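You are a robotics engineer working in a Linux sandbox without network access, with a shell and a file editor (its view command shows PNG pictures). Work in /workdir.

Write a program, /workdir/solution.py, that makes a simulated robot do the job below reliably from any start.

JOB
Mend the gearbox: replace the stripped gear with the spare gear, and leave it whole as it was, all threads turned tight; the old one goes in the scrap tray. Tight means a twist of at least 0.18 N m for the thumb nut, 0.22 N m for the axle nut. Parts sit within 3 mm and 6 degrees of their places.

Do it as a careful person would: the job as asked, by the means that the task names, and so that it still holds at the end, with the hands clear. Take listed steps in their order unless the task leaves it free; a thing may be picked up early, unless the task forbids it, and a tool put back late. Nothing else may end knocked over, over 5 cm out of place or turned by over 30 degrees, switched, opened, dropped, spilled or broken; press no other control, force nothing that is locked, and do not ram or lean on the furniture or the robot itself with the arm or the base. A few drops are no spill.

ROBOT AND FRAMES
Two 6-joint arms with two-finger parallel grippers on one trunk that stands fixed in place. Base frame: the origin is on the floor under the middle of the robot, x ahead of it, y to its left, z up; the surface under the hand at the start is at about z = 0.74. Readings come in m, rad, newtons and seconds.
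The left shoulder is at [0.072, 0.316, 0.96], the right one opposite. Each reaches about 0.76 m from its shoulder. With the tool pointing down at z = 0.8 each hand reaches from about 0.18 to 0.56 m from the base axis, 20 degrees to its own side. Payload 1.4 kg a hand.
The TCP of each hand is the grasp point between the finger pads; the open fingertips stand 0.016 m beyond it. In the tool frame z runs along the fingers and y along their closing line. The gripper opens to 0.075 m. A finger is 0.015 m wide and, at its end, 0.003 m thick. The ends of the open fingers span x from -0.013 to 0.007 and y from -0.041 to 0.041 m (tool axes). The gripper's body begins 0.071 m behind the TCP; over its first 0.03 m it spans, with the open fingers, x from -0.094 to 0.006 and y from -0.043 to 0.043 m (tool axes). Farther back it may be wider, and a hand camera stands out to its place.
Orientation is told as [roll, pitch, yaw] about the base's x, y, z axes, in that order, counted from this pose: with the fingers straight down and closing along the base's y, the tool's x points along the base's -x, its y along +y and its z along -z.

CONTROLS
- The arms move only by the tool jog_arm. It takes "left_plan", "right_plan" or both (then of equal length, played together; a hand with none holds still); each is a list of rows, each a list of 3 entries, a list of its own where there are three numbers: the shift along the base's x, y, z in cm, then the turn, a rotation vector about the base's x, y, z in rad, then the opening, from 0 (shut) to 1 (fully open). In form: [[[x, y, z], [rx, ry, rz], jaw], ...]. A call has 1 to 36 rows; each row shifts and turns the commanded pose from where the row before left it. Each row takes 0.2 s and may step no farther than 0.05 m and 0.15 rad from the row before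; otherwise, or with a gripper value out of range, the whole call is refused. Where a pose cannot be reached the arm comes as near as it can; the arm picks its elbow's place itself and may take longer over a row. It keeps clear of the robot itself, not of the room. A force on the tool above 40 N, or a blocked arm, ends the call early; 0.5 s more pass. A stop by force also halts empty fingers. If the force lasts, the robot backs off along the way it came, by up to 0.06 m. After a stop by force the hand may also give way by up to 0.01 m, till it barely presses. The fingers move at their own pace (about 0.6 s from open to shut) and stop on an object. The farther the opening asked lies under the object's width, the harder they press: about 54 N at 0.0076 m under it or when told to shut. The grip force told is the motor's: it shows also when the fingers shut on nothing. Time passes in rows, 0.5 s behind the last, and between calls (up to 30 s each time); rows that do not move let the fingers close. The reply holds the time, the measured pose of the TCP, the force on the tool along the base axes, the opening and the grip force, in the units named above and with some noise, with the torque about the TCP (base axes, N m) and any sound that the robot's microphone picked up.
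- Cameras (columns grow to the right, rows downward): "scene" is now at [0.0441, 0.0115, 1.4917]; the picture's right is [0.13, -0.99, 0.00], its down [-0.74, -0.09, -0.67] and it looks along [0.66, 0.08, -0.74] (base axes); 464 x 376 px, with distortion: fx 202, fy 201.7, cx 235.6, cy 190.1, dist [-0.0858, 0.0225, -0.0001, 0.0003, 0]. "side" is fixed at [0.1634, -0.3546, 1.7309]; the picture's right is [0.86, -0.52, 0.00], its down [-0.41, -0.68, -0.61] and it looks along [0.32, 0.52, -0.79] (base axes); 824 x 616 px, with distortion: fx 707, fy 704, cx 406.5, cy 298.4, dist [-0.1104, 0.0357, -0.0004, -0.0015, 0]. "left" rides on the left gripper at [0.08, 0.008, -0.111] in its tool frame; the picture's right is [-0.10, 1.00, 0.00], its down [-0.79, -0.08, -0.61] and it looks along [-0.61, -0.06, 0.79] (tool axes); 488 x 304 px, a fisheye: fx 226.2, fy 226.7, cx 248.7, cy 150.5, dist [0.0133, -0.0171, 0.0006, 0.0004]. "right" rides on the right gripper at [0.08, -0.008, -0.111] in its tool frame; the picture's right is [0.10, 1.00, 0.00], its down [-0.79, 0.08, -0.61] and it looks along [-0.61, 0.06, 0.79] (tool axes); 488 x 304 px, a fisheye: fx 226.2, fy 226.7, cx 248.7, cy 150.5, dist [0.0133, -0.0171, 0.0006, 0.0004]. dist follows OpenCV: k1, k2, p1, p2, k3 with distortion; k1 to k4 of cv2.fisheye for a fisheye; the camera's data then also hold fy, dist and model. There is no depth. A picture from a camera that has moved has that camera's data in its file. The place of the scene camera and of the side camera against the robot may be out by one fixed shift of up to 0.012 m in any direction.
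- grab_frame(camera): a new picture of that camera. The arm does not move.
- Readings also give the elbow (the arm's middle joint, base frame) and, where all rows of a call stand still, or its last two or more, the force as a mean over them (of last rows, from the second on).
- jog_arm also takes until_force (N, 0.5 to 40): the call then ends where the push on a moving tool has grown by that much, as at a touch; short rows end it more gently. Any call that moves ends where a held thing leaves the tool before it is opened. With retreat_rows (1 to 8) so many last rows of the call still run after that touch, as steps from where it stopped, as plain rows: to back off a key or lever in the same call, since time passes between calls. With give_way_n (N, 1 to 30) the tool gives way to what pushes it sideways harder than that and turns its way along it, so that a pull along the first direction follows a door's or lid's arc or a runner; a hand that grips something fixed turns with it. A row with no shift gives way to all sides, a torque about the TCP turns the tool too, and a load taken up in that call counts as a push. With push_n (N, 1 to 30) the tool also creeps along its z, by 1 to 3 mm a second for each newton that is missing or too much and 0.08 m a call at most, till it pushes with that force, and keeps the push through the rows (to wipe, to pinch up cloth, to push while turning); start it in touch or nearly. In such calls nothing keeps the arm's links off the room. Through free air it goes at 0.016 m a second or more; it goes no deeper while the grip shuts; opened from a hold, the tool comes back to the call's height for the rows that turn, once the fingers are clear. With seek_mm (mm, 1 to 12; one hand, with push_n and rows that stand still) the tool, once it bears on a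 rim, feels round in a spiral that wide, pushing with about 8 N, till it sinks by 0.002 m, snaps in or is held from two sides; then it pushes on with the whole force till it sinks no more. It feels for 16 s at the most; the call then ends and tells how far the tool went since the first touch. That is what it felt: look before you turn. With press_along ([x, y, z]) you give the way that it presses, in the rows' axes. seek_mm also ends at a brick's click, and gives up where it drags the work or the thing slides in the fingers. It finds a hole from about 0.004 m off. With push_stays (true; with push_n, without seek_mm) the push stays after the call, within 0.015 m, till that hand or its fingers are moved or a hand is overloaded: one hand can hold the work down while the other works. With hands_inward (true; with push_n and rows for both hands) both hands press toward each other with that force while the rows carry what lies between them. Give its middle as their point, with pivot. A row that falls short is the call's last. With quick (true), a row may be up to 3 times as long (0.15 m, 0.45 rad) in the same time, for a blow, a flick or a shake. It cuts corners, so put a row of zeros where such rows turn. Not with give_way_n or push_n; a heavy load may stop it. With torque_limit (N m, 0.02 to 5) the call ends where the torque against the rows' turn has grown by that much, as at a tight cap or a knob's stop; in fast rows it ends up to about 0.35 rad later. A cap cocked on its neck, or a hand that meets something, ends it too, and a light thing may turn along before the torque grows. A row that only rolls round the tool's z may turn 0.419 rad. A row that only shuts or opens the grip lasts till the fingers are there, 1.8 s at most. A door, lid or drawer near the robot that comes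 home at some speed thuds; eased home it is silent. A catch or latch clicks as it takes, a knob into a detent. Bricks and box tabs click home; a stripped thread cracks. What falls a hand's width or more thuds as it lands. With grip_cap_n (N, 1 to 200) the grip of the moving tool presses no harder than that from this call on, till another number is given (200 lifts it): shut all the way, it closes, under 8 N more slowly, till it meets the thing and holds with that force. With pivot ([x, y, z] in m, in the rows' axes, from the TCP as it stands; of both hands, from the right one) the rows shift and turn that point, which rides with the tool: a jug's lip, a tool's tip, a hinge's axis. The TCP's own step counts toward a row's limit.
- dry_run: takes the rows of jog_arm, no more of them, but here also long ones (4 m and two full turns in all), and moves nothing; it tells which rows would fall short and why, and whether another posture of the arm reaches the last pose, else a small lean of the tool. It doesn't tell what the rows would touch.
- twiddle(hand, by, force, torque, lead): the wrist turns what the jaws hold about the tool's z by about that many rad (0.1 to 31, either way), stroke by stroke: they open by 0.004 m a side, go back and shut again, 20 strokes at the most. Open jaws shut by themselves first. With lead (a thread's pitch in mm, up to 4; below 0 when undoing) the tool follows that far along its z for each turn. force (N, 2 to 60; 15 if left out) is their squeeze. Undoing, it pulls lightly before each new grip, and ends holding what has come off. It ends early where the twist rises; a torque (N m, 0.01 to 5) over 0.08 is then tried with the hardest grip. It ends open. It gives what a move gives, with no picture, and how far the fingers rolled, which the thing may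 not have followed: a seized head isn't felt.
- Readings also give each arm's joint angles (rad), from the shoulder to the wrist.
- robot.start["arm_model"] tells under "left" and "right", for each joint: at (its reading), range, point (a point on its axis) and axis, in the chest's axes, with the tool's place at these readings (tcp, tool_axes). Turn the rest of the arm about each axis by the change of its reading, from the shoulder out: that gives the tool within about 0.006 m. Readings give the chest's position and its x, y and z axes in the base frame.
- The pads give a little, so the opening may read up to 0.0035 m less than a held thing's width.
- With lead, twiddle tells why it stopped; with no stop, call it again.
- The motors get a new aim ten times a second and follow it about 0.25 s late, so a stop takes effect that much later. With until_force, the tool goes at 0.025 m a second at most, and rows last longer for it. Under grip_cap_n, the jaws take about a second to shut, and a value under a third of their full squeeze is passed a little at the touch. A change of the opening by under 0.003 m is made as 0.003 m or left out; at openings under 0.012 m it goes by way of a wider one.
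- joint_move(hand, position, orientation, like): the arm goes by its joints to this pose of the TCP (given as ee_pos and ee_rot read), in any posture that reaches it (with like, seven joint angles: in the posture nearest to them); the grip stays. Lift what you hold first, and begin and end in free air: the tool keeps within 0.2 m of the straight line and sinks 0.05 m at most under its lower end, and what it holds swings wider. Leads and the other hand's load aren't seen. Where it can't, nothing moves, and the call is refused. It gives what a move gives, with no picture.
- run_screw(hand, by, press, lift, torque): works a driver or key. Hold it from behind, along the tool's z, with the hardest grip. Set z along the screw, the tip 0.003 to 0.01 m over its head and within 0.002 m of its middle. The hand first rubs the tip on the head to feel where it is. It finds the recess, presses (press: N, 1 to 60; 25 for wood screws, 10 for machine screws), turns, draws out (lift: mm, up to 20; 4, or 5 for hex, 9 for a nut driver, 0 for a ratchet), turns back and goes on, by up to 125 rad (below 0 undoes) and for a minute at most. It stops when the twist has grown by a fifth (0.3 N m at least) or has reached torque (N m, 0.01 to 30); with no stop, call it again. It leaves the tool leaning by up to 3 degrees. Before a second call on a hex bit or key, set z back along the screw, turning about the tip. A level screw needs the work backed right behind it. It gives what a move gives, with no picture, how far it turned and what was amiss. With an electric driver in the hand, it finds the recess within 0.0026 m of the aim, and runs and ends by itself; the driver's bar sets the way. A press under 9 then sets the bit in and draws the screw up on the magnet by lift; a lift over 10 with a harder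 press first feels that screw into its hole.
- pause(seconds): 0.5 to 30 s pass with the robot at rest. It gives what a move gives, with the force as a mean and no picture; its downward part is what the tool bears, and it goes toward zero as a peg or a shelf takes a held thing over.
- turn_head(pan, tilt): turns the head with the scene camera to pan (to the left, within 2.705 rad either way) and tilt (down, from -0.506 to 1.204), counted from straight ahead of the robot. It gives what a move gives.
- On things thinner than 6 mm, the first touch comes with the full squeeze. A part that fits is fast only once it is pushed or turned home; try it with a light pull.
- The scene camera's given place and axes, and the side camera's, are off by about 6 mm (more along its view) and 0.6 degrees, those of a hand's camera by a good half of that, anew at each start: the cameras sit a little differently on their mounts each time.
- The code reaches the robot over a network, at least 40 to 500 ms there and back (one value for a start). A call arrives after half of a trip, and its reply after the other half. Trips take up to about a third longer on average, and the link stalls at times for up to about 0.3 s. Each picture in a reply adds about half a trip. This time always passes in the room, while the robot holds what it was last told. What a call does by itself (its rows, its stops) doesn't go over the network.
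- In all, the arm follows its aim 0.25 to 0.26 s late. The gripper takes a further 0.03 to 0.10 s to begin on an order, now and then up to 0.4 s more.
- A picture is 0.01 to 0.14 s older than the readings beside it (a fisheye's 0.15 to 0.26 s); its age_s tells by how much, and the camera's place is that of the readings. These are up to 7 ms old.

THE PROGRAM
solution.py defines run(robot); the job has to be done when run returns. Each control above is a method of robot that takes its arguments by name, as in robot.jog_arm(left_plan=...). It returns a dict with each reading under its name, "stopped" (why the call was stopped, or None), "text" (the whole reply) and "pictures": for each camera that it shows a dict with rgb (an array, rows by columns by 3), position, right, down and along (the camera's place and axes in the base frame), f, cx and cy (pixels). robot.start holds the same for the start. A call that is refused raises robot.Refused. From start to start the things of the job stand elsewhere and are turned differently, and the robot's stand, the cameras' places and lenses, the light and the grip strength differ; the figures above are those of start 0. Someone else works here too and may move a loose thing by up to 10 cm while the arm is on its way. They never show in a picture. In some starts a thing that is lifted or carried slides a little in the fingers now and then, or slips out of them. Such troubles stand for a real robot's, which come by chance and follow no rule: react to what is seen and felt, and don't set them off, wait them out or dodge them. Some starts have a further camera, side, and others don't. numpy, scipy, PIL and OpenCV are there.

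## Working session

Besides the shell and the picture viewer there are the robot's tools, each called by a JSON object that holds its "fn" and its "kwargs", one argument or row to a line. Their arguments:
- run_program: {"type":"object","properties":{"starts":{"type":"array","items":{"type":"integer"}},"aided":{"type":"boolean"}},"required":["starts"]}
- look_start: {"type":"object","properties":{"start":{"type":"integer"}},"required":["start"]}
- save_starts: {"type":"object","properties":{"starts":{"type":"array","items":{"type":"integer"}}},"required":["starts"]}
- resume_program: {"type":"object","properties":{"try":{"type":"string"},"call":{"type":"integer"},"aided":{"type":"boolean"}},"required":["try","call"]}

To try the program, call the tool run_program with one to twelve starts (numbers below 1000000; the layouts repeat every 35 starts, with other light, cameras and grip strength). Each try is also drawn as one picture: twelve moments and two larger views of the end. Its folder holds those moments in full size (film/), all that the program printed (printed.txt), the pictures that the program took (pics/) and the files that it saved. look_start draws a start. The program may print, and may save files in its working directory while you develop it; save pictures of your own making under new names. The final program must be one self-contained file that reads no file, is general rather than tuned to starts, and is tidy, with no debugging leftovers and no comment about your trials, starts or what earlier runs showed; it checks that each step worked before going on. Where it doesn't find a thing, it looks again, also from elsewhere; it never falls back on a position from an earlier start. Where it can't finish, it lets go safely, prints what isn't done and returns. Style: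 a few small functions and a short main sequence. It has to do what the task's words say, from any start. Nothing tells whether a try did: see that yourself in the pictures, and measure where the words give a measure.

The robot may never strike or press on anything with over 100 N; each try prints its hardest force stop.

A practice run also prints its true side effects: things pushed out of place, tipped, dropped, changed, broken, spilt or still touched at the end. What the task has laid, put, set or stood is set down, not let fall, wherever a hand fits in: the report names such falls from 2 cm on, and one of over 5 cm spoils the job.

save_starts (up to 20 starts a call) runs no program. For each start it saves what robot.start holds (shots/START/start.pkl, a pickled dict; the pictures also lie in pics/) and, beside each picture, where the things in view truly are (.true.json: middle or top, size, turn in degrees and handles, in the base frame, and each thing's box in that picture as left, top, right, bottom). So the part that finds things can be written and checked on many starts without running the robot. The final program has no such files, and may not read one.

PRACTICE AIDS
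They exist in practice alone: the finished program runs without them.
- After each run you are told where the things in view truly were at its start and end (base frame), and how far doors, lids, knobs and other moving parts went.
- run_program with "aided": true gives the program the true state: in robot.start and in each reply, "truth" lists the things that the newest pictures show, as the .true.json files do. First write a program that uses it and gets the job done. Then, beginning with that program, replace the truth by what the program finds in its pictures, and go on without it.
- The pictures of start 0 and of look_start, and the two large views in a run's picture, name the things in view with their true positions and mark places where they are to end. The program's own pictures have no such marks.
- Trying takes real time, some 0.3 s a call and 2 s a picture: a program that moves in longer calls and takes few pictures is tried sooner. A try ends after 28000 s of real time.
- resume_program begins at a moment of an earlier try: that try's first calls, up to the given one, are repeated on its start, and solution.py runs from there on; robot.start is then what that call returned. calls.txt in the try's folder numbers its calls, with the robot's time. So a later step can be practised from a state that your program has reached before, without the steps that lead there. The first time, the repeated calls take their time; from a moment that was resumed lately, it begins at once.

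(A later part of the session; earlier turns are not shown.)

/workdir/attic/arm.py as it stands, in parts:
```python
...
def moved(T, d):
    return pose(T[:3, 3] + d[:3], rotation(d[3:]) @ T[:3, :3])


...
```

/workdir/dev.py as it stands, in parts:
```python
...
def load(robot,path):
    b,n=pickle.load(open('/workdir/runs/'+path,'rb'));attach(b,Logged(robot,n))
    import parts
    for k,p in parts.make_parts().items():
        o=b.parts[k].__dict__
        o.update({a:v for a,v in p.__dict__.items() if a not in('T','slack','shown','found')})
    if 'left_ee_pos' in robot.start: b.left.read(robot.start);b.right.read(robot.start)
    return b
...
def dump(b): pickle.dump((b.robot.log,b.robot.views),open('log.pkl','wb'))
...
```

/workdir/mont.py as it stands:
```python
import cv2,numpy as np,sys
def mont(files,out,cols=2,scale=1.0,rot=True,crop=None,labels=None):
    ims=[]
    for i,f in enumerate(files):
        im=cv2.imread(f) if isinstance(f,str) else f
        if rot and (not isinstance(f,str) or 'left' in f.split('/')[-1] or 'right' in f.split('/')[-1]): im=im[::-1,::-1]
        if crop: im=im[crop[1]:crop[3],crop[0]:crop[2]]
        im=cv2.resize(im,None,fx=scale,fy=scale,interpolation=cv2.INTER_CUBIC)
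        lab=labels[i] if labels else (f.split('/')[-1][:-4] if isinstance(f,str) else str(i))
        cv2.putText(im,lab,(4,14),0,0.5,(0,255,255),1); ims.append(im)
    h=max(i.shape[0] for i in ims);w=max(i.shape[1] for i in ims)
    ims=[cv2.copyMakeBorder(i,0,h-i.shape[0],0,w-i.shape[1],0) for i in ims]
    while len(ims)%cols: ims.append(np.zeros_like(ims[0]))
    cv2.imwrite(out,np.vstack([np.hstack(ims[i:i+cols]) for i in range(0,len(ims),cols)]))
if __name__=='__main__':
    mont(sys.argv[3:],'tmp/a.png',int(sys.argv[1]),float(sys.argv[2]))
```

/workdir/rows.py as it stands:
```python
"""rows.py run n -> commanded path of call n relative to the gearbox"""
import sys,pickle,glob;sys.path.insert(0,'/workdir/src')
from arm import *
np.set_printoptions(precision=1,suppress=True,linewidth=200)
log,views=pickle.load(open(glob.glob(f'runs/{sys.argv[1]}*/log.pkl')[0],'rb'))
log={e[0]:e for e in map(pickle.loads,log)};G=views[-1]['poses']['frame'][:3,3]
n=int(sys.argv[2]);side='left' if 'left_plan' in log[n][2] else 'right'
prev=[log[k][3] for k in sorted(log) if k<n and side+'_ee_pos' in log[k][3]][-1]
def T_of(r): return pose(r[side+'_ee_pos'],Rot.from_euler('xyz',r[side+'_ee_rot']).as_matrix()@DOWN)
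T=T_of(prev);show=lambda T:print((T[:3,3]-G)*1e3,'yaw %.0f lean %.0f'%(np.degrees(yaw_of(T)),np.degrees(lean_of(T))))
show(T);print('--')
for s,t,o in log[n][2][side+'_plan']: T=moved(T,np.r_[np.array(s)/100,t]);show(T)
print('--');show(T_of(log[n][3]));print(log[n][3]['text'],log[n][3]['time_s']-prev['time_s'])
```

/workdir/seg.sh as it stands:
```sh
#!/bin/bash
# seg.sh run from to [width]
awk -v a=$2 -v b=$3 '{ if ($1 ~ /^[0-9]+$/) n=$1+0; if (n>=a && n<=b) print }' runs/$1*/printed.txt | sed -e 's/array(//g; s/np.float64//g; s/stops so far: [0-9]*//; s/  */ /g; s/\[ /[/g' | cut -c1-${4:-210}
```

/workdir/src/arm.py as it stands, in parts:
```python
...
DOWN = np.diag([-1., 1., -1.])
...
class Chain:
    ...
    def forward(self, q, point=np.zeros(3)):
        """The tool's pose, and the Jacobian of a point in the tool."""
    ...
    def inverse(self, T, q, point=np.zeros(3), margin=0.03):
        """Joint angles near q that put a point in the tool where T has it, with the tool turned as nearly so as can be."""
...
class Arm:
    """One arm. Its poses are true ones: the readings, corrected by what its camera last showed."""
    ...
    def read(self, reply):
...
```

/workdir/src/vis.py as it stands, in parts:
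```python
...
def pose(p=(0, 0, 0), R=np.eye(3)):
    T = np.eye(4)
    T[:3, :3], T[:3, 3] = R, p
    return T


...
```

```bash
cd /workdir; ./seg.sh 026_start44 130 185 | head -60; echo ....; ./seg.sh 026_start36 1195 1260 | cut -c1-170
```

```text
131 t329 fit l err [0.3 0.6 -0.8 21.1 13.4 -22.4] box 0.72 
132 stroke yaw 96 rise 2.1 h 5.0 nut [0.9 3.1 21.1] F [4.6 0.1 1.7] Mz -0.07 w 36.4 [(896.0, -33.0)]
135 t339 fit l err [0. 0.8 -0.8 20.6 15. -22.4] box 0.72 
136 stroke yaw 95 rise 2.1 h 5.2 nut [2. 2.9 20.2] F [2.7 0.1 1.7] Mz -0.05 w 37.8 [(896.0, 26.0)]
139 t350 fit l err [-0.1 0.4 -1. 20.8 16. -22.8] box 0.7 
140 stroke yaw 95 rise 1.9 h 5.4 nut [1.4 2.8 21.2] F [5.4 -0.6 1.4] Mz -0.06 w 37.5 [(897.0, 86.0)]
143 t360 fit l err [0.3 0.6 -0.9 21. 14.3 -22.6] box 0.72 
144 stroke yaw 95 rise 1.7 h 5.6 nut [0.6 2.9 21.1] F [5.4 -0.5 0.8] Mz -0.07 w 36.5 [(897.0, 146.0)]
147 t371 fit l err [0.2 0.6 -1.2 20.8 15.3 -21.7] box 0.72 
148 stroke yaw 95 rise 1.4 h 5.8 nut [1.2 3.3 20.1] F [4.5 0.4 1.1] Mz -0.05 w 37.8 [(897.0, -154.0)]
151 t381 fit l err [0.2 0.7 -0.9 21. 14.3 -21.8] box 0.73 
152 stroke yaw 96 rise 1.8 h 6.0 nut [1.8 3. 21.3] F [7. -1.3 1.4] Mz -0.05 w 37.5 [(897.0, -94.0)]
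155 t392 fit l err [0.2 0.5 -0.9 19.9 13.5 -22.4] box 0.73 
156 stroke yaw 95 rise 2.1 h 6.3 nut [-0.4 3.2 19.5] F [4.5 -0.6 1.5] Mz -0.10 w 36.4 [(898.0, -34.0)]
159 t402 fit l err [0.5 0.7 -0.7 20.7 14.3 -21.9] box 0.73 
160 stroke yaw 96 rise 2.0 h 6.5 nut [1. 3.1 21.9] F [7.8 -0.7 1.2] Mz -0.11 w 37.8 [(898.0, 26.0)]
163 t413 fit l err [0.3 0.5 -0.6 21.6 14. -22.9] box 0.71 
164 stroke yaw 95 rise 1.3 h 6.7 nut [0.4 1.1 20.2] F [-6.7 1.6 -5.4] Mz -0.06 w 37.4 [(898.0, 85.0)]
167 t424 fit l err [0.5 0.4 -0.5 20.5 14.3 -22.8] box 0.71 
168 stroke yaw 95 rise 1.9 h 6.9 nut [1.9 1.3 20.4] F [-6.9 1.5 -7.3] Mz -0.03 w 36.6 [(898.0, 144.0)]
171 t435 fit l err [0.4 0.5 -1. 20.5 14.4 -22.3] box 0.72 
172 stroke yaw 95 rise 1.0 h 7.1 nut [1.4 1.1 20.1] F [-6.5 1.6 -6.7] Mz -0.08 w 37.9 [(898.0, -157.0)]
175 t445 fit l err [0.2 0.5 -1.2 21.1 15.6 -22.3] box 0.73 
176 stroke yaw 95 rise 0.5 h 7.3 nut [2.2 0.9 19.9] F [-6.9 2.2 -4.9] Mz -0.06 w 36.9 [(899.0, -98.0)]
179 t456 fit l err [0.1 0.5 -1. 20.7 13.8 -23.3] box 0.72 
180 stroke yaw 95 rise 7.1 h 7.5 nut [3.1 -0.6 26.8] F [-4.2 1. -1.8] Mz -0.02 w 37.9 [(906.0, -86.0)]
183 t467 fit l err [0. 0.5 -0.8 21. 15.6 -23.5] box 0.63 
184 stroke yaw 35 rise 1.4 h 7.7 nut [0.5 -0.8 19.2] F [-1.8 1.6 0.9] Mz 0.06 w 0.0 stopped in row 2 (left hand): the held thing left the tool; the comman []
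....
1195 t3078 fit l err [-1.2 0.7 1.1 1.6 -14.7 -7.8] box 0.7 
<< height_on_pin 0.0023361413032587652 
checkpoint put_on near thumb nut 1195
 real time 02:57:32 ('near thumb nut', [457.3, 236.6, 814. ]), [([457., 398., 821.]), -36.0, 0), ([457., 237., 821.]), 162.0, 0)])
>> put_on wheel
1196 t3084 move l tcp [-35.8 -38.6 200.3] yaw 0 miss [4.2 1.4 0.3] F [2.8 0.2 -0.6] w 74.6 
1198 t3085 fit l err [-0.2 -0.5 1.2 7.6 -9.2 -6.8] box 0.68 
>> fetch wheel
1199 t3090 move l tcp [-18.5 169.7 75.2] yaw 3 miss [-2.2 -0.6 -0.8] F [-4.3 -2.3 0. ] w 55.7 
>> sight wheel
1201 t3091 fit l err [0.2 -2.3 0.6 4.8 -2.8 -4.6] box 0.69 
1201 t3091 fit l err [0.3 -2.6 0. 1.9 -3.1 -5.6] box 0.69 wheel 523/0.77 ([441.4, 519.5]), -88) [([442., 520., 758.]), -178.0, 0)]
1201 t3091 fit l err [0.3 -2.6 0.1 1.9 -3.1 -5.7] box 0.69 wheel 523/0.77 ([441.4, 519.5]), -88) [([442., 520., 758.]), -178.0, 0)]
<< sight True 
1202 t3095 move l tcp [-13.2 169.9 42.8] yaw 2 miss [2.5 -0.1 1.8] F [0. -0.7 1. ] w 55.7 
1203 t3097 nudge [-2.5 0.1] tcp [-17.6 168.3 44.3] yaw 2
1204 t3098 move l tcp [-14.4 169.5 43.6] yaw 2 miss [1.3 -0.5 2.6] F [1.7 1.2 0.6] w 55.7 
1205 t3100 grip 0 w 37.2 tcp [-13.6 169.7 43.3] yaw 2 
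1206 t3102 move l at [437.4 516.6 756.2] miss [-3.4 -2.2 -8.8] F [0.7 0.1 -3.1] w 37.2 
>> lower_onto
1207 t3108 move l off [0.3 -2. 69.2 -3.3 5.5 18.6] miss [0.6 -1.8 -3.2] F [5.2 1.5 0.1] w 37.2 
1209 t3109 fit l err [-2.2 -3. 0.2 -5.3 -3.9 -1.2] box 0.6 wheel 485/0.84 hand [1.1 0.1 43.2] [-8.2 -1.7] off [-2.6 -1.1 68.6 -13. 7.2 18.7] [([455., 354., 923.]), -89.0,
 hold wheel 485/0.84 [1.1 0.1 43.2] [-8.2 -1.7] at [454.5 348.5 904.6] 1 [([455., 354., 923.]), -89.0, 1)]
1210 t3112 move l off [-0.5 0.2 54.9 2.1 11.5 8.1] miss [0. 0.1 -5.5] F [-1.1 0.2 -1.2] w 37.2 
1211 t3112 fit l err [-2.3 -4. 0.4 -9.7 -5.8 1.6] box 0.62 wheel 485/0.83 hand [1.1 0.1 43.2] [-8.3 -2. ] off [-0.4 -1.1 55.1 -2.2 9.3 10.8] [([458., 355., 910.]), -89.0,
1212 t3114 nudge [0.4 1.1] off [-0.2 1.1 55.2 3. 8.3 14.1]
1213 t3116 nudge [0.2 -1.1] off [-0.3 0.5 55.4 -1.1 8.7 15.5]
1214 t3118 move l off [0.9 0.8 42.2 3.5 -1.4 10.8] miss [0.9 0.6 0.8] F [3.9 1.2 -0.7] w 37.2 
1215 t3121 move l off [1.2 0.5 35.5 -8.8 -3.3 4.3] miss [1.1 0.8 7.3] F [1.2 2.6 11.1] w 37.2 
1216 t3122 move l off [-3. -0.5 37.1 0.6 12.4 4.3] miss [-2.4 -0.6 -4.4] F [0.4 0.9 -2.8] w 37.2 
1217 t3124 move l off [0.4 0. 37.2 -0. -0. 4.9] miss [0.4 0. -1.3] F [1.2 1.1 -2.9] w 37.2 
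1218 t3124 fit l err [-3. -4.2 -1.4 -9.4 -3.2 -1.8] box 0.63 wheel 485/0.83 hand [1.1 0.1 43.1] [-9.2 -2.2] off [-0.5 -0.2 35.5 -1. 2.7 2.6] [([457., 356., 891.]), -90.0,
1219 t3127 move l off [0.4 -0. 33.3 -1.6 -2.8 4.4] miss [0.2 0. 11.8] F [1.2 2.6 13. ] w 37.2 
1220 t3129 move l off [-3.5 0.8 35.7 0.8 10.1 5.1] miss [-3. 0.7 -3.6] F [-2.9 -0.3 -2.9] w 37.2 
1221 t3130 move l off [-0.9 -0.2 35.5 -2.1 3.1 19. ] miss [-0.7 -0.2 -0.8] F [-0.2 0.4 -2.2] w 37.2 
1222 t3130 fit l err [-2.6 -3.5 -0.6 -8.7 -2.8 -1. ] box 0.63 wheel 485/0.83 hand [1.1 0.1 43.1] [-9.6 -2.2] off [-0.5 0.4 36.2 -1.8 3.6 19.7] [([457., 356., 892.]), -89.
1223 t3132 nudge [0.5 -0.4] off [-0.8 0.3 36.1 -2.3 4. 18.2]
1224 t3134 nudge [0.8 -0.3] off [-0.6 0.4 36. -2.3 4. 18.2]
1225 t3136 move l off [-0. 0.9 34.1 -2.7 1.4 20.9] miss [0. 1. 12.1] F [1.1 2.5 12.9] w 37.2 
1226 t3138 move l off [-3.6 -0.8 37.4 0.6 13.6 15.8] miss [-3. -0.8 -2.7] F [-0.2 0.4 -3.4] w 37.2 
1227 t3140 move l off [-2. -1.5 32.2 -7.7 14.2 -3.6] miss [-1.4 -1.2 -5. ] F [-3.7 -0.9 -2.1] w 37.2 
1228 t3140 fit l err [-2.5 -4.1 -0.4 -14.5 -4.9 -1.8] box 0.64 wheel 486/0.84 hand [1.1 0.1 43.1] [-11.5 -1.5] off [-1.8 -2.4 32.4 -15. 10.6 -6.7] [([456., 354., 888.]), 
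1229 t3141 nudge [1.8 2.4] off [-1.5 -1.3 32.6 -9.3 9.1 -6.7]
1230 t3143 nudge [1.5 1.3] off [-1.3 -1. 32.5 -9.1 8.8 -6.5]
1231 t3145 move l off [-1.2 -1.2 27.6 -8.3 7.7 -7.4] miss [-0.9 -0.9 9.1] F [2.3 0.5 11.6] w 37.2 
1232 t3147 move l off [-2.8 -1.4 29.8 -8.6 11. -6.9] miss [-2.3 -1.1 -3.8] F [0.5 -0.7 -3.4] w 37.2 
1233 t3149 move l off [-1.8 -0.5 28.9 -7.6 9.3 -3.1] miss [-2.3 -0.2 -1.7] F [-2.8 -0.9 -1.7] w 37.2 
1234 t3149 fit l err [-2.4 -5.6 -0.3 -16.2 -5.7 -5.3] box 0.63 wheel 487/0.84 hand [1.2 0.1 43.1] [-14.1 -1.1] off [-1.4 -2. 28.9 -11.8 7.7 -6.1] [([456., 354., 884.]), -
1235 t3151 nudge [2.3 2. ] off [-1.1 -1.5 28.7 -11.2 6.2 -5.6]
1236 t3152 nudge [2. 1.5] off [-1. -1.8 28.6 -11.7 6.1 -6.9]
1237 t3155 move l off [-0.7 -2.5 27.4 -10.2 2. -6.9] miss [-1.5 -2.1 12.8] F [1.5 2. 13.5] w 37.2 
1238 t3156 move l off [-3.1 -3.3 31.7 -11.2 14.3 6.5] miss [-3.4 -2.8 -1.7] F [-2.7 -0.6 -3.8] w 37.2 
1239 t3158 move l off [-2.4 -0.7 30.7 -8.3 7.6 6.6] miss [-1.2 -0.3 0.3] F [3.1 -1.4 -1.9] w 37.2 
1240 t3158 fit l err [-2.4 -6.9 -0.8 -15.9 -3.4 -7.3] box 0.64 wheel 487/0.84 hand [1.3 0.2 43.1] [-15.1 -1.2] off [-2.4 -2. 30.3 -9.3 10.1 4.5] [([455., 354., 886.]), -8
1241 t3160 nudge [1.5 2. ] off [-2.1 -2.9 29.6 -9.2 10.5 2.7]
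1242 t3162 nudge [1.2 2.9] off [-2. -2.8 29.4 -8.2 10.6 2.7]
1243 t3164 move l off [-1.5 -1.9 27.5 -14.8 0. 8.9] miss [-0.6 -1.2 12.1] F [2.1 1.3 9.2] w 37.2 
1244 t3166 move l off [-3.7 -4.7 32.6 -10. 10.2 -0.4] miss [-2.4 -4.3 -0.9] F [-1.3 -0.2 -4.3] w 37.2 
1245 t3168 move l off [-2.2 -1.8 28.1 -11.4 11.9 6.1] miss [-1.7 -2.2 -2.4] F [-4.6 -3.5 0. ] w 37.2 
1246 t3168 fit l err [-2.7 -7.2 -0.1 -16. -4.3 -7. ] box 0.64 wheel 487/0.84 hand [1.3 0.2 43.1] [-17. -1.] off [-2.5 -2.2 28.8 -13.3 10.7 6.2] [([455., 354., 884.]), -89
1247 t3170 nudge [2.5 3.1] off [-2.3 -2.7 29. -12.3 9.9 5. ]
1248 t3171 move l off [-2.2 -2. 29.9 -10.8 7.6 4.9] miss [-1.9 -2.4 1.1] F [2. -1.3 -1.6] w 37.2 
1249 t3174 move l off [-1.9 -2.4 27.7 -13. 8.7 4.9] miss [-1.5 -2.7 11.8] F [1. 0.3 11.4] w 37.2 
1250 t3176 move l off [-4.4 -2.7 30.2 -12. 14.2 4.4] miss [-3.8 -3.1 -3.5] F [-0.7 -1.7 -3.3] w 37.2 
1251 t3177 move l off [-1.2 -4.8 29.6 -6.3 5.8 -1.8] miss [-1. -3.6 -1.1] F [-2.4 -1.2 -2.7] w 37.2 
1252 t3177 fit l err [-2.7 -5.8 0. -11.6 -5.3 -3. ] box 0.63 wheel 487/0.83 hand [1.4 0.1 43.1] [-18.4 -0.7] off [-1.3 -3.3 29.7 -3.2 5.1 1.8] [([457., 354., 885.]), -90.
1253 t3179 nudge [1.3 2.4] off [-1.2 -2.7 29.5 -1.6 4.7 1.2]
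1254 t3181 nudge [1.2 1.8] off [-1.1 -2. 29.3 -1.4 3.6 3. ]
1255 t3183 move l off [-0.4 -2.6 28.1 -5.5 2.3 3.3] miss [-0.3 -1.5 12.8] F [0. 0.9 11.2] w 37.2 
1256 t3185 move l off [-3.1 -1.9 32.8 -3.3 11.4 3.8] miss [-2.6 -0.9 -1.3] F [-1. -1.5 -3.6] w 37.2 
1257 t3187 move l off [-0.9 -1.3 31.4 -5.4 6.6 29.3] miss [-1.5 -2. 0.3] F [0.5 -0.9 -0.7] w 37.2 
1258 t3187 fit l err [-2.6 -6.8 -0.6 -14.3 -4.4 -6.6] box 0.62 wheel 485/0.84 hand [1.4 0.1 43.1] [-19.3 -1.5] off [-0.7 -2.4 30.7 -9.1 7.9 27.2] [([457., 354., 886.]), -
1259 t3189 nudge [1.6 3.3] off [-0.6 -2.5 30.5 -5.7 7.9 23.6]
1260 t3190 nudge [1.5 3.4] off [-0.6 -2.5 30.4 -5.7 8. 23.6]
```

```bash
cd /workdir; python3 - <<'E'
import pickle,glob,collections
c=collections.Counter()
for f in sorted(glob.glob('runs/026*/log.pkl')):
    log,views=pickle.load(open(f,'rb'))
    for e in map(pickle.loads,log):
        for l in e[3]['text'].split('\n'):
            if not l.startswith(('left_','right_','chest','head','time_s','left joints allow','right joints allow','stops so far')) and e[1]!='grab_frame' and 'torque grew' not in l: print(f[9:16],e[0],l[:200])
E
./seg.sh 026_start60 362 396
```

```text
start36 123 stopped in row 9 (left hand): the held thing left the tool; the commanded pose is now the measured one
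start36 482 stopped in row 24 (left hand): the arm was blocked (hand on something outside); the commanded pose is now the measured one
start44 184 stopped in row 2 (left hand): the held thing left the tool; the commanded pose is now the measured one
start60 359 left hand out of reach, approached as far as the arm can: row 5 (row 5: the arm would meet the robot's body; short by 0.01 m and 0.122 rad)
start60 370 left hand out of reach, approached as far as the arm can: row 16 (row 16: the arm would meet the robot's body; short by 0.003 m and 0.017 rad)
start60 381 left hand out of reach, approached as far as the arm can: row 16 (row 16: the arm would meet the robot's body; short by 0.003 m and 0.017 rad)
start60 395 left hand out of reach, approached as far as the arm can: row 2 (row 2: the arm would meet the robot's body; short by 0.006 m and 0.07 rad)
362 t1051 grip 63 w 63.4 tcp [-152.9 102. 65.1] yaw 38 
363 t1054 move l tcp [-152. 102.1 98.2] yaw 38 miss [0.9 0.1 3.1] F [-0.4 0.1 -2.6] w 63.4 
365 t1056 grip 75 w 75.0 tcp [-161.6 -650.8 208.6] yaw 0 
>> scrap stripped gear
366 t1060 move l tcp [-41.4 -41.8 197.6] yaw -0 miss [-1.4 -1.8 -2.4] F [-2.9 0.5 -1.8] w 75.0 
>> height_on_pin stripped gear
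368 t1062 fit l err [1.2 -1.2 -1.2 -17. 46. 64.3] box 0.62 
<< height_on_pin None 
>> fetch stripped gear
371 t1070 move l tcp [-159. 96.4 69.8] yaw 35 miss [5.2 -0.9 3.9] F [0.1 -0.4 0.4] w 48.0 
Trying again: the left arm was stopped: out of reach.
>> free_hands
373 t1072 grip 63 w 63.1 tcp [-159.1 95.8 69.8] yaw 34 
374 t1075 move l tcp [-158.3 95.9 102.1] yaw 34 miss [0.8 0.1 2.3] F [0.6 -0.2 -2.5] w 63.1 
376 t1077 grip 75 w 75.0 tcp [-161.6 -650.8 208.6] yaw 0 
>> scrap stripped gear
377 t1082 move l tcp [-41.9 -41.4 197.2] yaw -0 miss [-1.9 -1.4 -2.8] F [-3.3 0.6 -1.2] w 75.0 
>> height_on_pin stripped gear
379 t1083 fit l err [1. -0.1 -1.3 -21.5 46.2 61.1] box 0.79 
<< height_on_pin None 
>> fetch stripped gear
382 t1091 move l tcp [-159.9 96.9 70.2] yaw 35 miss [4.3 -0.4 4.3] F [0.5 -0.2 -0.8] w 48.0 
Trying again: the left arm was stopped: out of reach.
>> free_hands
384 t1094 grip 63 w 63.1 tcp [-159.8 96.7 70.1] yaw 35 
385 t1096 move l tcp [-158.3 96.9 103.1] yaw 35 miss [1.5 0.2 3. ] F [0.7 -0.2 -2.2] w 63.1 
387 t1099 grip 75 w 75.0 tcp [-161.6 -650.8 208.6] yaw 0 
>> scrap stripped gear
388 t1103 move l tcp [-41.3 -41.2 196.5] yaw 0 miss [-1.3 -1.2 -3.5] F [-2.8 -0.8 -1.2] w 75.0 
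>> height_on_pin stripped gear
390 t1104 fit l err [0.5 0.1 -1.2 -21.4 45.2 62.3] box 0.78 
<< height_on_pin None 
>> fetch stripped gear
392 t1112 move l tcp [-160.3 97.7 72. ] yaw 35 miss [3.9 0.4 6.1] F [2.3 0.8 -1. ] w 48.0 
>> sight stripped gear
394 t1113 fit l err [-1.4 -1.4 0.7 -31.7 65.1 29.5] box 0.33 
394 t1113 fit l err [-1.1 -11. -3.2 -37.8 58.9 48.8] box 0.58 
394 t1113 fit l err [-1.2 -11. -3.7 -39.6 56.7 49. ] box 0.58 stripped gear 98/0.24 ([302.9, 447.2]), 3) [([305., 450., 754.]), 17.0, 0)]
394 t1113 fit l err [-1.5 -11.1 -3.2 -37.8 57.9 51. ] box 0.58 stripped gear 94/0.30 ([307.1, 452.5]), 5) [([305., 450., 754.]), 17.0, 0)]
394 t1113 fit l err [-0.7 -10.9 -3.9 -40.5 56.3 47.2] box 0.58 stripped gear 95/0.38 ([307.9, 449.8]), -2) [([305., 450., 754.]), 17.0, 0)]
394 t1113 fit l err [-0.7 -10.9 -4.1 -40.9 55.7 47.3] box 0.58 stripped gear 95/0.61 ([307.9, 449.8]), -20) [([305., 450., 754.]), 17.0, 0)]
<< sight True 
395 t1116 move l tcp [-158.1 87.7 63.6] yaw 32 miss [-5.2 -12.6 -2.3] F [-1.5 -1.8 0. ] w 48.0 left hand out of reach, approached as far as the arm can: row 2 (row 2: the arm would meet the robot's body; short 
Traceback (most recent call last):
 File "solution.py", line 8, in run
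 job.mend(b)
 ~~~~~~~~^^^
 File "/workdir/src/job.py", line 573, in mend
 insist(bench, scrap, parts['stripped gear'])
 ~~~~~~^^^^^^^^^^^^^^^^^^^^^^^^^^^^^^^^^^^^^^
 File "/workdir/src/job.py", line 558, in insist
 return step(bench, *parts)
 File "/workdir/dev.py", line 76, in g
 r=f(*a,**k)
 File "/workdir/src/job.py", line 509, in scrap
 fetch(bench, part, arm, lean)
 ~~~~~^^^^^^^^^^^^^^^^^^^^^^^^
 File "/workdir/dev.py", line 76, in g
 r=f(*a,**k)
 File "/workdir/src/job.py", line 193, in fetch
 hand, yaw, slant, as_wished = locate(bench, part, arm, lean)
 ~~~~~~^^^^^^^^^^^^^^^^^^^^^^^^
 File "/workdir/src/job.py", line 171, in locate
 bench.travel(hand, raised(grasp_pose(part, guess[:3, 3], yaw, slant), 0.035))
 ~~~~~~~~~~~~^^^^^^^^^^^^^^^^^^^^^^^^^^^^^^^^^^^^^^^^^^^^^^^^^^^^^^^^^^^^^^^^^
 File "/workdir/src/bench.py", line 132, in travel
 self.move(arm, *[hand_pose(w[:3], *w[3:]) for w in way], goal)
 ~~~~~~~~~^^^^^^^^^^^^^^^^^^^^^^^^^^^^^^^^^^^^^^^^^^^^^^^^^^^^^
 File "/workdir/dev.py", line 62, in move
 try: move0(s,arm,*p,**k)
 ~~~~~^^^^^^^^^^^^^^
 File "/workdir/src/bench.py", line 113, in move
 arm.resync()
 ~~~~~~~~~~^^
 File "/workdir/src/arm.py", line 168, in resync
 self.read(self.robot.joint_move(hand=self.side, position=self.aim[:3, 3].tolist(), orientation=angles.tolist()))
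 ~~~~~~~~~~~~~~~~~~~~~^^^^^^^^^^^^^^^^^^^^^^^^^^^^^^^^^^^^^^^^^^^^^^^^^^^^^^^^^^^^^^^^^^^^^^^^^^^^^^^^
 File "/workdir/dev.py", line 12, in f
 r=getattr(s.r,name)(**k);s.n+=1;s.log.append(pickle.dumps((s.n,name,k,{a:b for a,b in r.items() if a!='pictures'})))
Refused: it found no way there; nothing moved
```

```bash
cd /workdir; python3 ov.py 026_start36 2 2 1198,1209,1218,1240
```

```text
(no output)
```

View /workdir/tmp/a.png

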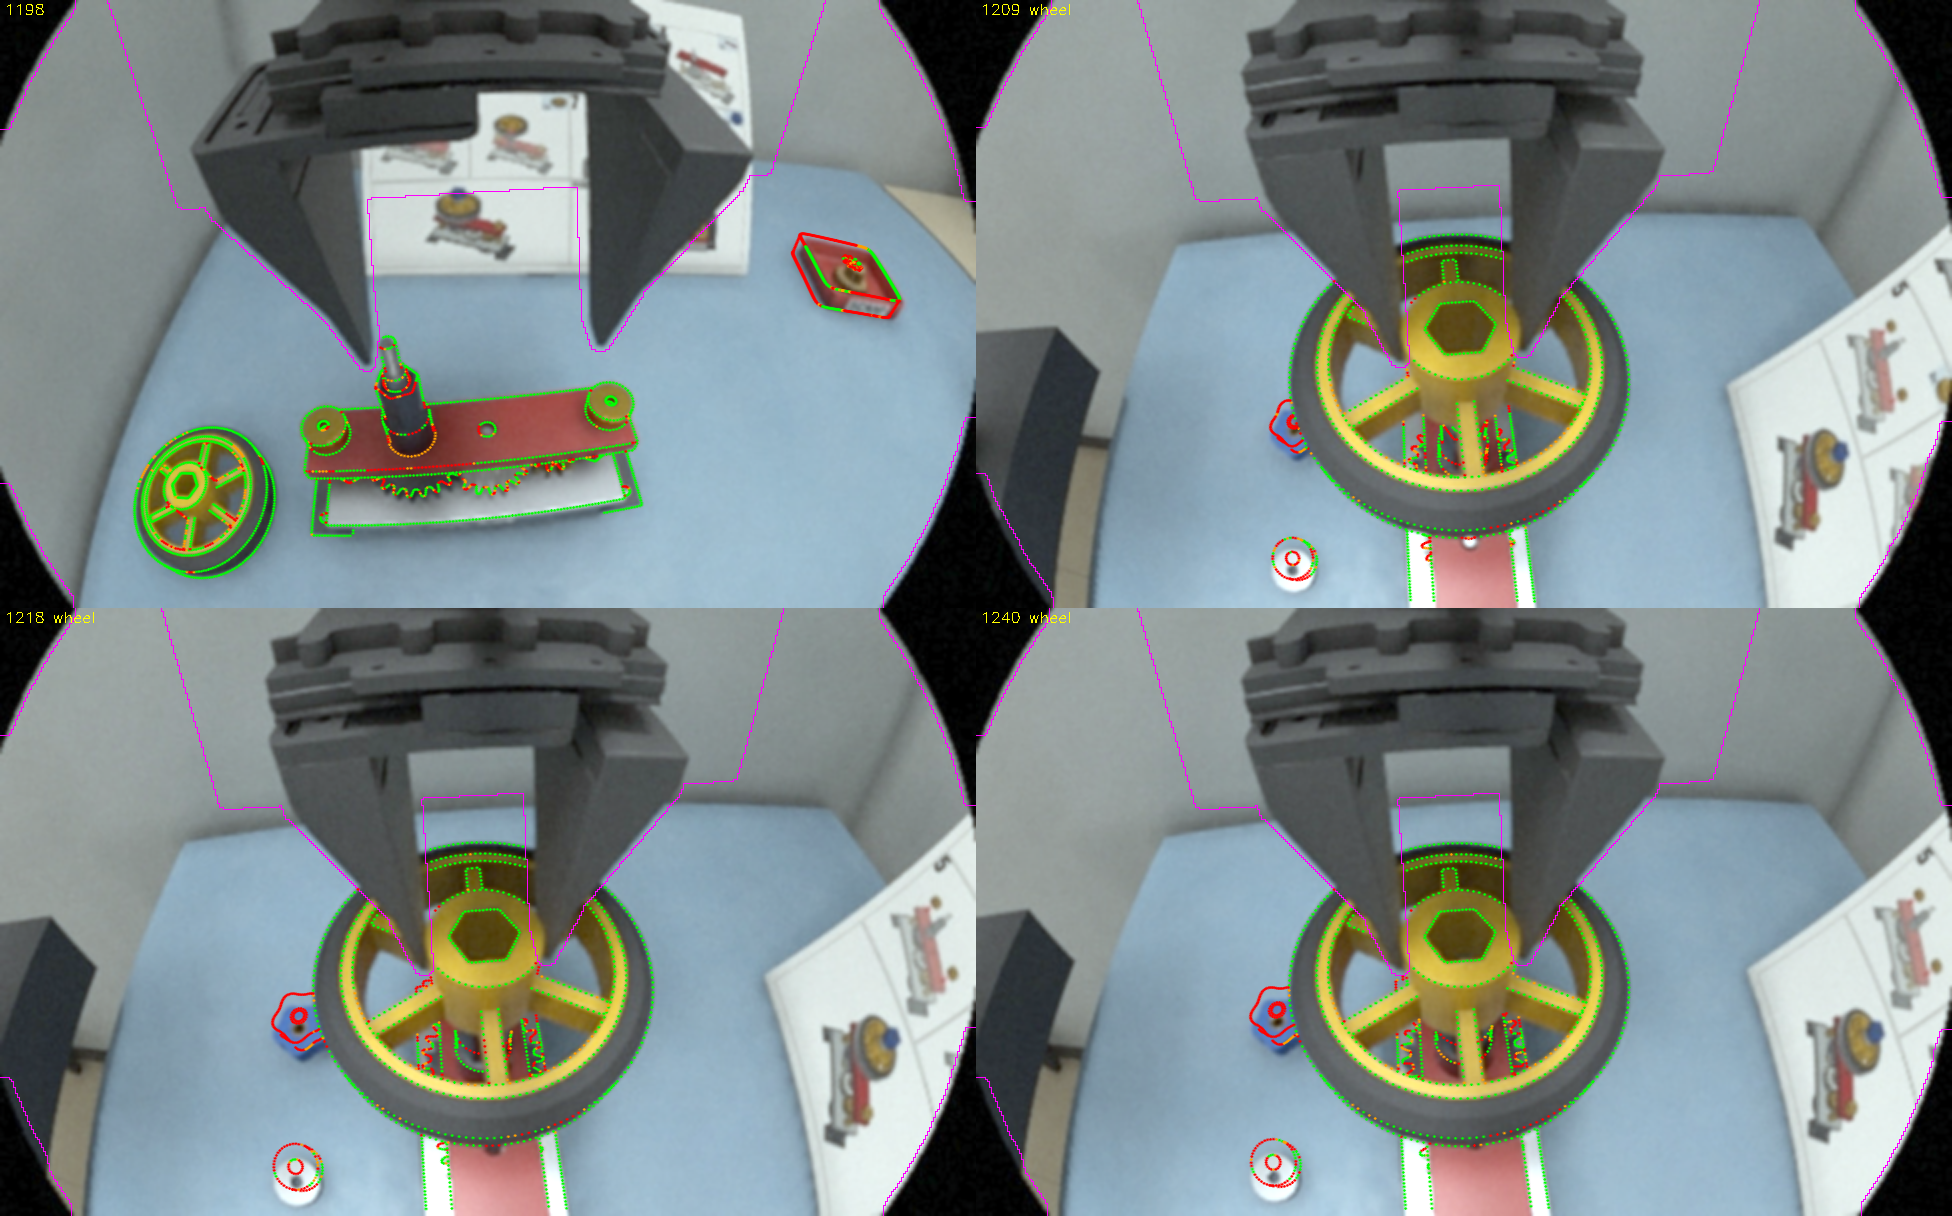

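```bash
cd /workdir; cat > tmp/fric.py <<'E'
import sys,pickle,glob;sys.path.insert(0,'/workdir/src')
from arm import *
np.set_printoptions(precision=1,suppress=True,linewidth=200)
R=[]
for d in sorted(glob.glob('/workdir/runs/%s*'%sys.argv[1])):
    s=int(d.split('start')[1]);log,views=pickle.load(open(d+'/log.pkl','rb'));log=list(map(pickle.loads,log))
    class Rb: start=pickle.load(open(f'/workdir/shots/{s%35}/start.pkl','rb'))
    a=Arm(Rb,'left');C=a.chain;cmd=None;way=np.zeros(6)
    held={};
    for v in views: held[v['n']]=v['held']
    ns=sorted(held)
    for n,name,k,r in log:
        if name=='joint_move' and k['hand']=='left':
            a.read(r);cmd=pose(k['position'],Rot.from_euler('xyz',k['orientation']).as_matrix()@DOWN);continue
        if name!='jog_arm' or 'left_plan' not in k: continue
        q0=a.q.copy();a.read(r)
        if cmd is None or a.stopped: cmd=None;continue
        qs=[C.inverse(cmd,q0,margin=0)]
        for sh,t,o in k['left_plan']:
            cmd=moved(cmd,np.r_[np.array(sh)/100,t]);qs.append(C.inverse(cmd,qs[-1],margin=0))
        qs=np.array(qs)
        # way: sign of the last 10 mrad of commanded motion
        way=np.zeros(6)
        for j in range(6):
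            dd=qs[-1,j]-qs[::-1,j];i=np.flatnonzero(np.abs(dd)>.012)
            if len(i): way[j]=np.sign(dd[i[0]])
        nx=[m for m in ns if m>=n];pv=[m for m in ns if m<=n]
        h=(held[nx[0]] or (held[pv[-1]] if pv else None)) if nx and r['left_gripper_force']>5 else None
        if r['left_gripper_force']>5 and not h: h='?'
        T,J=C.forward(a.q)
        R.append(dict(s=s,n=n,q=a.q.copy(),res=qs[-1]-a.q,way=way,moved=a.q-q0,held=h,J=J,W=np.r_[a.force,a.torque],p=T[:3,3],rows=len(qs)))
pickle.dump(R,open('/workdir/tmp/fric.pkl','wb'));print(len(R))
E
time python3 tmp/fric.py 026; cat > tmp/fric2.py <<'E'
import pickle,numpy as np
np.set_printoptions(precision=1,suppress=True,linewidth=200)
R=pickle.load(open('/workdir/tmp/fric.pkl','rb'))
res=np.array([r['res'] for r in R]);tau=np.array([r['J'].T@r['W'] for r in R])
for j in range(6):
    k=np.polyfit(res[:,j],tau[:,j],1);print('joint',j,'K',k,'scatter',np.std(tau[:,j]-np.polyval(k,res[:,j])).round(3))
for s in sorted({r['s'] for r in R}):
  print('start',s)
  for w in(1,-1):
    out=[]
    for j in range(6):
        v=[r['res'][j]*1e3*w for r in R if r['s']==s and r['held'] is None and r['way'][j]==w and r['moved'][j]*w>.02]
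        out.append('%5.1f+-%4.1f(%3d)'%(np.median(v),np.std(v),len(v)) if v else ' '*16)
    print(w,*out)
E
python3 tmp/fric2.py
```

```text
1929
joint 0 K [-27.9  -0. ] scatter 0.286
joint 1 K [-6.8 -0.1] scatter 1.056
joint 2 K [-51.4  -0.1] scatter 0.514
joint 3 K [15.4 -0. ] scatter 0.647
joint 4 K [-4.3  0. ] scatter 0.137
joint 5 K [0.2 0. ] scatter 0.111
start 35
1   4.0+- 1.8(  6)  22.7+- 2.9(  6)  15.2+- 5.4( 40)  20.3+- 3.9(  8)  14.5+- 2.2(  4)  16.8+- 2.7(  5)
-1   6.0+- 2.5(  4)  33.8+- 4.7( 40)  18.0+- 2.9(  6)  23.5+- 4.1( 41)  16.2+- 1.6(  2)  17.5+- 2.3( 41)
start 36
1   6.8+- 1.6( 75)  27.0+- 5.4( 63)  13.7+- 4.1(134)  16.4+- 3.8( 54)  17.3+-10.6(  8)  17.3+- 6.4(129)
-1   7.5+- 1.8( 25)  34.2+- 3.2(123)  21.3+- 5.3( 55)  16.3+- 5.0(119)  19.4+- 2.2(  6)  17.1+- 7.3( 93)
start 39
1   7.2+- 1.8(  7)  26.3+- 5.4( 46)   3.3+- 5.5(  5)  19.9+- 6.5( 44)  18.6+- 0.7(  3)  13.3+- 2.5(  6)
-1   5.6+- 0.8(  3)  25.4+- 4.9(  4)  17.3+- 9.9( 44)  11.2+- 6.0(  4)  22.5+- 0.0(  1)  14.3+- 2.3( 40)
start 41
1   5.5+- 1.5( 53)  24.6+- 3.4( 54)  12.5+- 4.7( 85)  22.6+- 2.7( 49)  16.8+-12.3(  7)  17.5+- 8.1( 72)
-1   6.4+- 1.6( 15)  31.9+- 4.0( 76)  19.0+- 3.8( 48)  21.1+- 5.6( 71)  18.0+- 3.3(  5)  17.2+- 8.4( 72)
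start 44
1   6.8+- 1.7( 14)  26.4+- 6.8( 54)  14.8+- 4.3(  8)  20.3+- 8.1( 52)  14.8+- 1.8(  9)  15.7+- 2.7( 10)
-1   6.9+- 2.1( 11)  29.5+- 6.7(  8)  17.9+-14.3( 57)  23.2+- 2.9(  5)  14.2+- 1.4( 15)  14.7+- 2.3( 55)
start 60
1   8.8+- 1.6( 49)  24.7+- 2.8( 47)  17.9+- 3.6( 18)  18.4+- 3.3( 46)  14.1+- 1.4(  8)  12.7+- 2.9(  9)
-1   9.1+- 3.0(  8)  29.1+- 6.0( 22)  20.3+- 3.7( 46)  21.6+- 3.4( 23)  13.9+- 1.4(  6)  13.9+- 8.5( 59)
real	0m23.593s
user	0m23.661s
sys	0m0.088s
```

```bash
cd /workdir; cat > tmp/fric3.py <<'E'
import pickle,numpy as np
np.set_printoptions(precision=1,suppress=True,linewidth=200)
R=pickle.load(open('/workdir/tmp/fric.pkl','rb'))
for j in(1,2,3):
  for w in(1,-1):
    S=[r for r in R if r['held'] is None and r['way'][j]==w and r['moved'][j]*w>.012]
    rr=np.array([np.hypot(*(r['p'][:2]-[.072,.316])) for r in S]);v=np.array([r['res'][j]*1e3*w for r in S])
    print('j',j,w,*['r%.2f: %.1f+-%.1f(%d)'%(a,np.median(v[m]),np.std(v[m]),m.sum()) for a in np.arange(.2,.55,.06) for m in[(rr>a)&(rr<a+.06)] if m.sum()>2])
print('Jz',np.median([r['J'][2] for r in R],0)*1e3)
L={1:[7,25,14,20,17,15],-1:[7,32,19,20,17,15]}
for h in sorted({r['held'] for r in R}-{None}):
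    out=[]
    for j in range(5):
      for w in(1,-1):
        v=[r['res'][j]*1e3-w*L[w][j] for r in R if r['held']==h and r['way'][j]==w and r['moved'][j]*w>.02 and r['W'][2]<2.5]
        out.append('%5.1f(%2d)'%(np.median(v),len(v)) if v else ' '*9)
      out.append('|')
    print('%15s'%h,*out)
E
python3 tmp/fric3.py; ./seg.sh 026_start44 30 130 | grep -v fit | head -30;  python3 rows.py 026_start44 180 | head -28
```

```text
j 1 1 r0.26: 22.7+-10.9(13) r0.32: 22.0+-3.8(28) r0.38: 25.7+-3.7(180) r0.44: 27.1+-6.7(49)
j 1 -1 r0.20: 24.1+-3.4(17) r0.26: 28.7+-4.1(25) r0.32: 32.3+-2.0(15) r0.38: 33.8+-3.1(236) r0.44: 38.4+-2.4(3)
j 2 1 r0.20: 17.0+-6.2(10) r0.26: 15.1+-2.9(23) r0.32: 13.2+-4.6(12) r0.38: 13.5+-4.7(251) r0.44: 13.7+-1.5(3)
j 2 -1 r0.20: 19.6+-2.7(7) r0.26: 19.9+-2.9(18) r0.32: 21.2+-4.5(28) r0.38: 18.7+-6.5(157) r0.44: 18.1+-12.4(50) r0.50: 25.2+-32.9(3)
j 3 1 r0.20: 19.5+-3.5(10) r0.26: 21.7+-3.7(18) r0.32: 21.0+-5.0(18) r0.38: 18.3+-4.9(174) r0.44: 20.6+-7.8(49) r0.50: 28.7+-6.0(3)
j 3 -1 r0.20: 19.3+-5.8(6) r0.26: 24.6+-8.9(18) r0.32: 21.5+-5.9(15) r0.38: 18.7+-5.2(228) r0.44: 23.2+-3.8(3)
Jz [   0.  -380.1 -236.8   -0.8  -39.    -0.1]
              ?   4.7(72)  -2.2(27) |   4.8(83)  -3.6(219) |  -0.3(210)   1.5(88) |  -8.6(92)   4.4(165) | -13.0(20)  21.4( 9) |
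       axle nut  -1.3( 2)  -0.3( 3) |  -3.7( 3)   1.9( 8) |  -1.2( 9)  -3.1( 4) |  -4.1( 9)  -1.6( 9) |                     |
         bridge   1.6( 4)   0.2( 3) |  -7.3( 6)  -7.8( 9) |  -2.9(12) -13.7( 6) |   3.9(10)   0.6(12) |            15.2( 1) |
  far thumb nut   1.3( 4)  -0.7( 3) |  -1.8( 4)  -3.5( 8) |  -1.0( 4)   8.8( 4) |  -8.5( 5)   1.5( 7) |  -1.9( 1)           |
 near thumb nut  -0.8( 6)   1.4( 2) |  -0.2( 4)  -3.4( 9) |  -2.9( 3)   3.1( 3) |  -2.8( 9)   4.4( 8) |                     |
    output gear  -0.3( 3)           |  -3.9( 1)  -7.6( 8) |  -0.6(13)  -8.0( 6) |   5.1( 9)  -2.7(14) |  -2.9( 1)           |
         spacer  -0.1( 3)   0.9( 1) |  -0.4( 4)  -6.2( 4) |  -0.5( 8)  -3.0( 9) |   1.7( 9)   1.8( 9) |  -0.3( 1)   0.9( 1) |
     spare gear            -1.0( 1) |   1.0( 5)  -0.9( 2) |   0.1( 7)  -1.0( 2) |  -0.2( 2)  -0.7( 8) |                     |
  stripped gear   0.7( 2)   0.7( 2) |  -0.2( 2)  -3.0( 5) |  -0.9( 2)   1.2( 5) |  -1.6( 6)   3.0( 2) |  -7.4( 1)  20.6( 1) |
          wheel  -0.5( 2)  -0.7( 5) |  -5.8( 7) -11.6(10) |  -0.4(13) -10.4(11) |   0.9(22)  -2.7(13) |           -15.6( 1) |
30 t69 move l tcp [-0.3 -0.8 187.6] yaw 35 miss [-0.3 -0.8 1.6] F [-1.5 0.8 0.3] w 58.0 
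33 t75 move l tcp [0.4 1.4 161.7] yaw 36 miss [0.4 1.4 0.7] F [-4.6 0.7 -0.8] w 58.0 
34 stroke yaw 96 rise 2.2 h 0.0 nut [-0.3 1.4 21.9] F [8.2 -2.4 2.8] Mz -0.10 w 36.2 [(891.0, -30.0)]
38 t87 nudge [-1.4 -1.7] tcp [0.5 0.3 162.9] yaw 36
39 stroke yaw 95 rise 1.2 h 0.2 nut [0.7 2.2 21.9] F [5. -0.3 0.8] Mz -0.04 w 37.6 [(892.0, 30.0)]
43 t99 nudge [1.3 1.7] tcp [1. 0.6 160.5] yaw 35
44 stroke yaw 95 rise 1.4 h 0.4 nut [0.1 1.9 19.5] F [5.5 -1.5 1. ] Mz -0.10 w 37.7 [(892.0, 89.0)]
48 stroke yaw 95 rise 2.2 h 0.6 nut [0.5 3. 20.5] F [3.1 0.7 1.5] Mz -0.05 w 36.2 [(892.0, 148.0)]
52 stroke yaw 95 rise 2.0 h 0.8 nut [-0.7 2.4 20.6] F [5.9 0.9 1.6] Mz -0.07 w 37.6 [(892.0, -152.0)]
56 stroke yaw 95 rise 2.0 h 1.0 nut [-0.3 2.7 20.6] F [5.3 -1.2 0.7] Mz -0.08 w 37.4 [(892.0, -93.0)]
60 stroke yaw 95 rise 1.7 h 1.3 nut [1.2 2.5 20.4] F [4.2 0.4 2.3] Mz -0.11 w 36.3 [(893.0, -33.0)]
64 stroke yaw 95 rise 1.6 h 1.5 nut [0.3 2.9 21.8] F [5.2 -0.6 1.5] Mz -0.04 w 37.7 [(893.0, 27.0)]
68 stroke yaw 96 rise 2.0 h 1.7 nut [0. 2.8 20.1] F [7.4 -1.4 1.5] Mz -0.07 w 37.5 [(893.0, 87.0)]
72 stroke yaw 95 rise 1.7 h 1.9 nut [0.1 3.2 21.5] F [2.5 0.4 0.2] Mz -0.08 w 36.2 [(893.0, 147.0)]
76 stroke yaw 95 rise 1.7 h 2.1 nut [0.7 3. 20. ] F [5.1 -0.3 2.1] Mz -0.06 w 37.7 [(893.0, -153.0)]
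80 stroke yaw 95 rise 2.0 h 2.3 nut [1.2 2.9 21.9] F [6.2 -0.6 1.6] Mz -0.06 w 37.5 [(894.0, -94.0)]
84 stroke yaw 95 rise 1.6 h 2.5 nut [1.2 3.3 19.4] F [4.3 -0.1 1.4] Mz -0.09 w 36.2 [(894.0, -33.0)]
88 stroke yaw 95 rise 1.8 h 2.7 nut [0.8 3.1 20.3] F [5.6 0.7 1.4] Mz -0.09 w 37.7 [(894.0, 27.0)]
92 stroke yaw 96 rise 1.8 h 2.9 nut [0.7 3.1 21.7] F [9.4 -1.8 2.2] Mz -0.11 w 37.5 [(894.0, 87.0)]
96 stroke yaw 95 rise 2.1 h 3.1 nut [0.6 3.1 20.9] F [6. -0.8 0.6] Mz -0.10 w 36.2 [(894.0, 147.0)]
100 stroke yaw 95 rise 2.2 h 3.3 nut [0.6 2.4 21.1] F [5.7 0.3 1.8] Mz -0.02 w 37.7 [(895.0, -152.0)]
104 stroke yaw 95 rise 2.2 h 3.5 nut [0.5 3.3 20.9] F [4.9 -1.3 0.6] Mz -0.06 w 37.6 [(895.0, -93.0)]
108 stroke yaw 95 rise 1.3 h 3.8 nut [1.1 2.6 20.5] F [6.5 -2.6 1.1] Mz -0.07 w 36.3 [(895.0, -33.0)]
112 stroke yaw 95 rise 1.5 h 4.0 nut [1.1 2.8 21. ] F [5.7 -0.5 1.9] Mz -0.07 w 37.7 [(895.0, 27.0)]
116 stroke yaw 95 rise 1.9 h 4.2 nut [0.9 3.2 20.3] F [6.5 -0.4 1.1] Mz -0.09 w 37.5 [(895.0, 87.0)]
120 stroke yaw 95 rise 1.6 h 4.4 nut [1.7 3.1 20.6] F [5.2 -1.2 2.1] Mz -0.04 w 36.3 [(896.0, 147.0)]
124 stroke yaw 95 rise 1.8 h 4.6 nut [0.8 3.1 21.1] F [6.6 -1. 2. ] Mz -0.08 w 37.8 [(896.0, -154.0)]
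128 stroke yaw 95 rise 1.9 h 4.8 nut [-0.2 2.6 20.8] F [7.2 -1.9 2.4] Mz -0.08 w 37.5 [(896.0, -94.0)]
[ -1.2  -0.7 170.3] yaw 37 lean -0
--
[ -1.2  -0.7 170.3] yaw 37 lean -0
[ -1.2  -0.7 170.3] yaw 37 lean -0
[  4.2   3.8 180.8] yaw 41 lean 1
[  9.7   8.2 191.3] yaw 45 lean 3
[  9.7   8.2 191.3] yaw 51 lean 3
[  9.7   8.2 191.3] yaw 57 lean 3
[  9.7   8.2 191.3] yaw 63 lean 2
[  9.7   8.2 191.3] yaw 69 lean 2
[  9.8   8.2 191.3] yaw 75 lean 2
[  6.9  -0.4 191.3] yaw 80 lean 1
[  7.   -0.4 191.4] yaw 86 lean 1
[  7.   -0.3 191.5] yaw 92 lean 1
[ -1.7   1.9 190.5] yaw 98 lean 1
[  2.    1.  178.5] yaw 98 lean 2
[  2.1   0.9 187.5] yaw 98 lean 2
[  2.1   0.9 187.5] yaw 98 lean 2
[  2.1   0.9 187.5] yaw 98 lean 2
--
[ -1.1   1.6 177.4] yaw 96 lean 1
time_s: 461.6
left_ee_pos: [0.5053, 0.1491, 0.9174]
left_ee_rot: [-0.009, -0.014, 1.679]
left_wrist_force: [-4.2, 1.0, -1.8]
left_mean force: [-4.79, 2.05, -2.25]
left_torque: [0.02, -0.06, -0.02]
left_width: 0.0379
```

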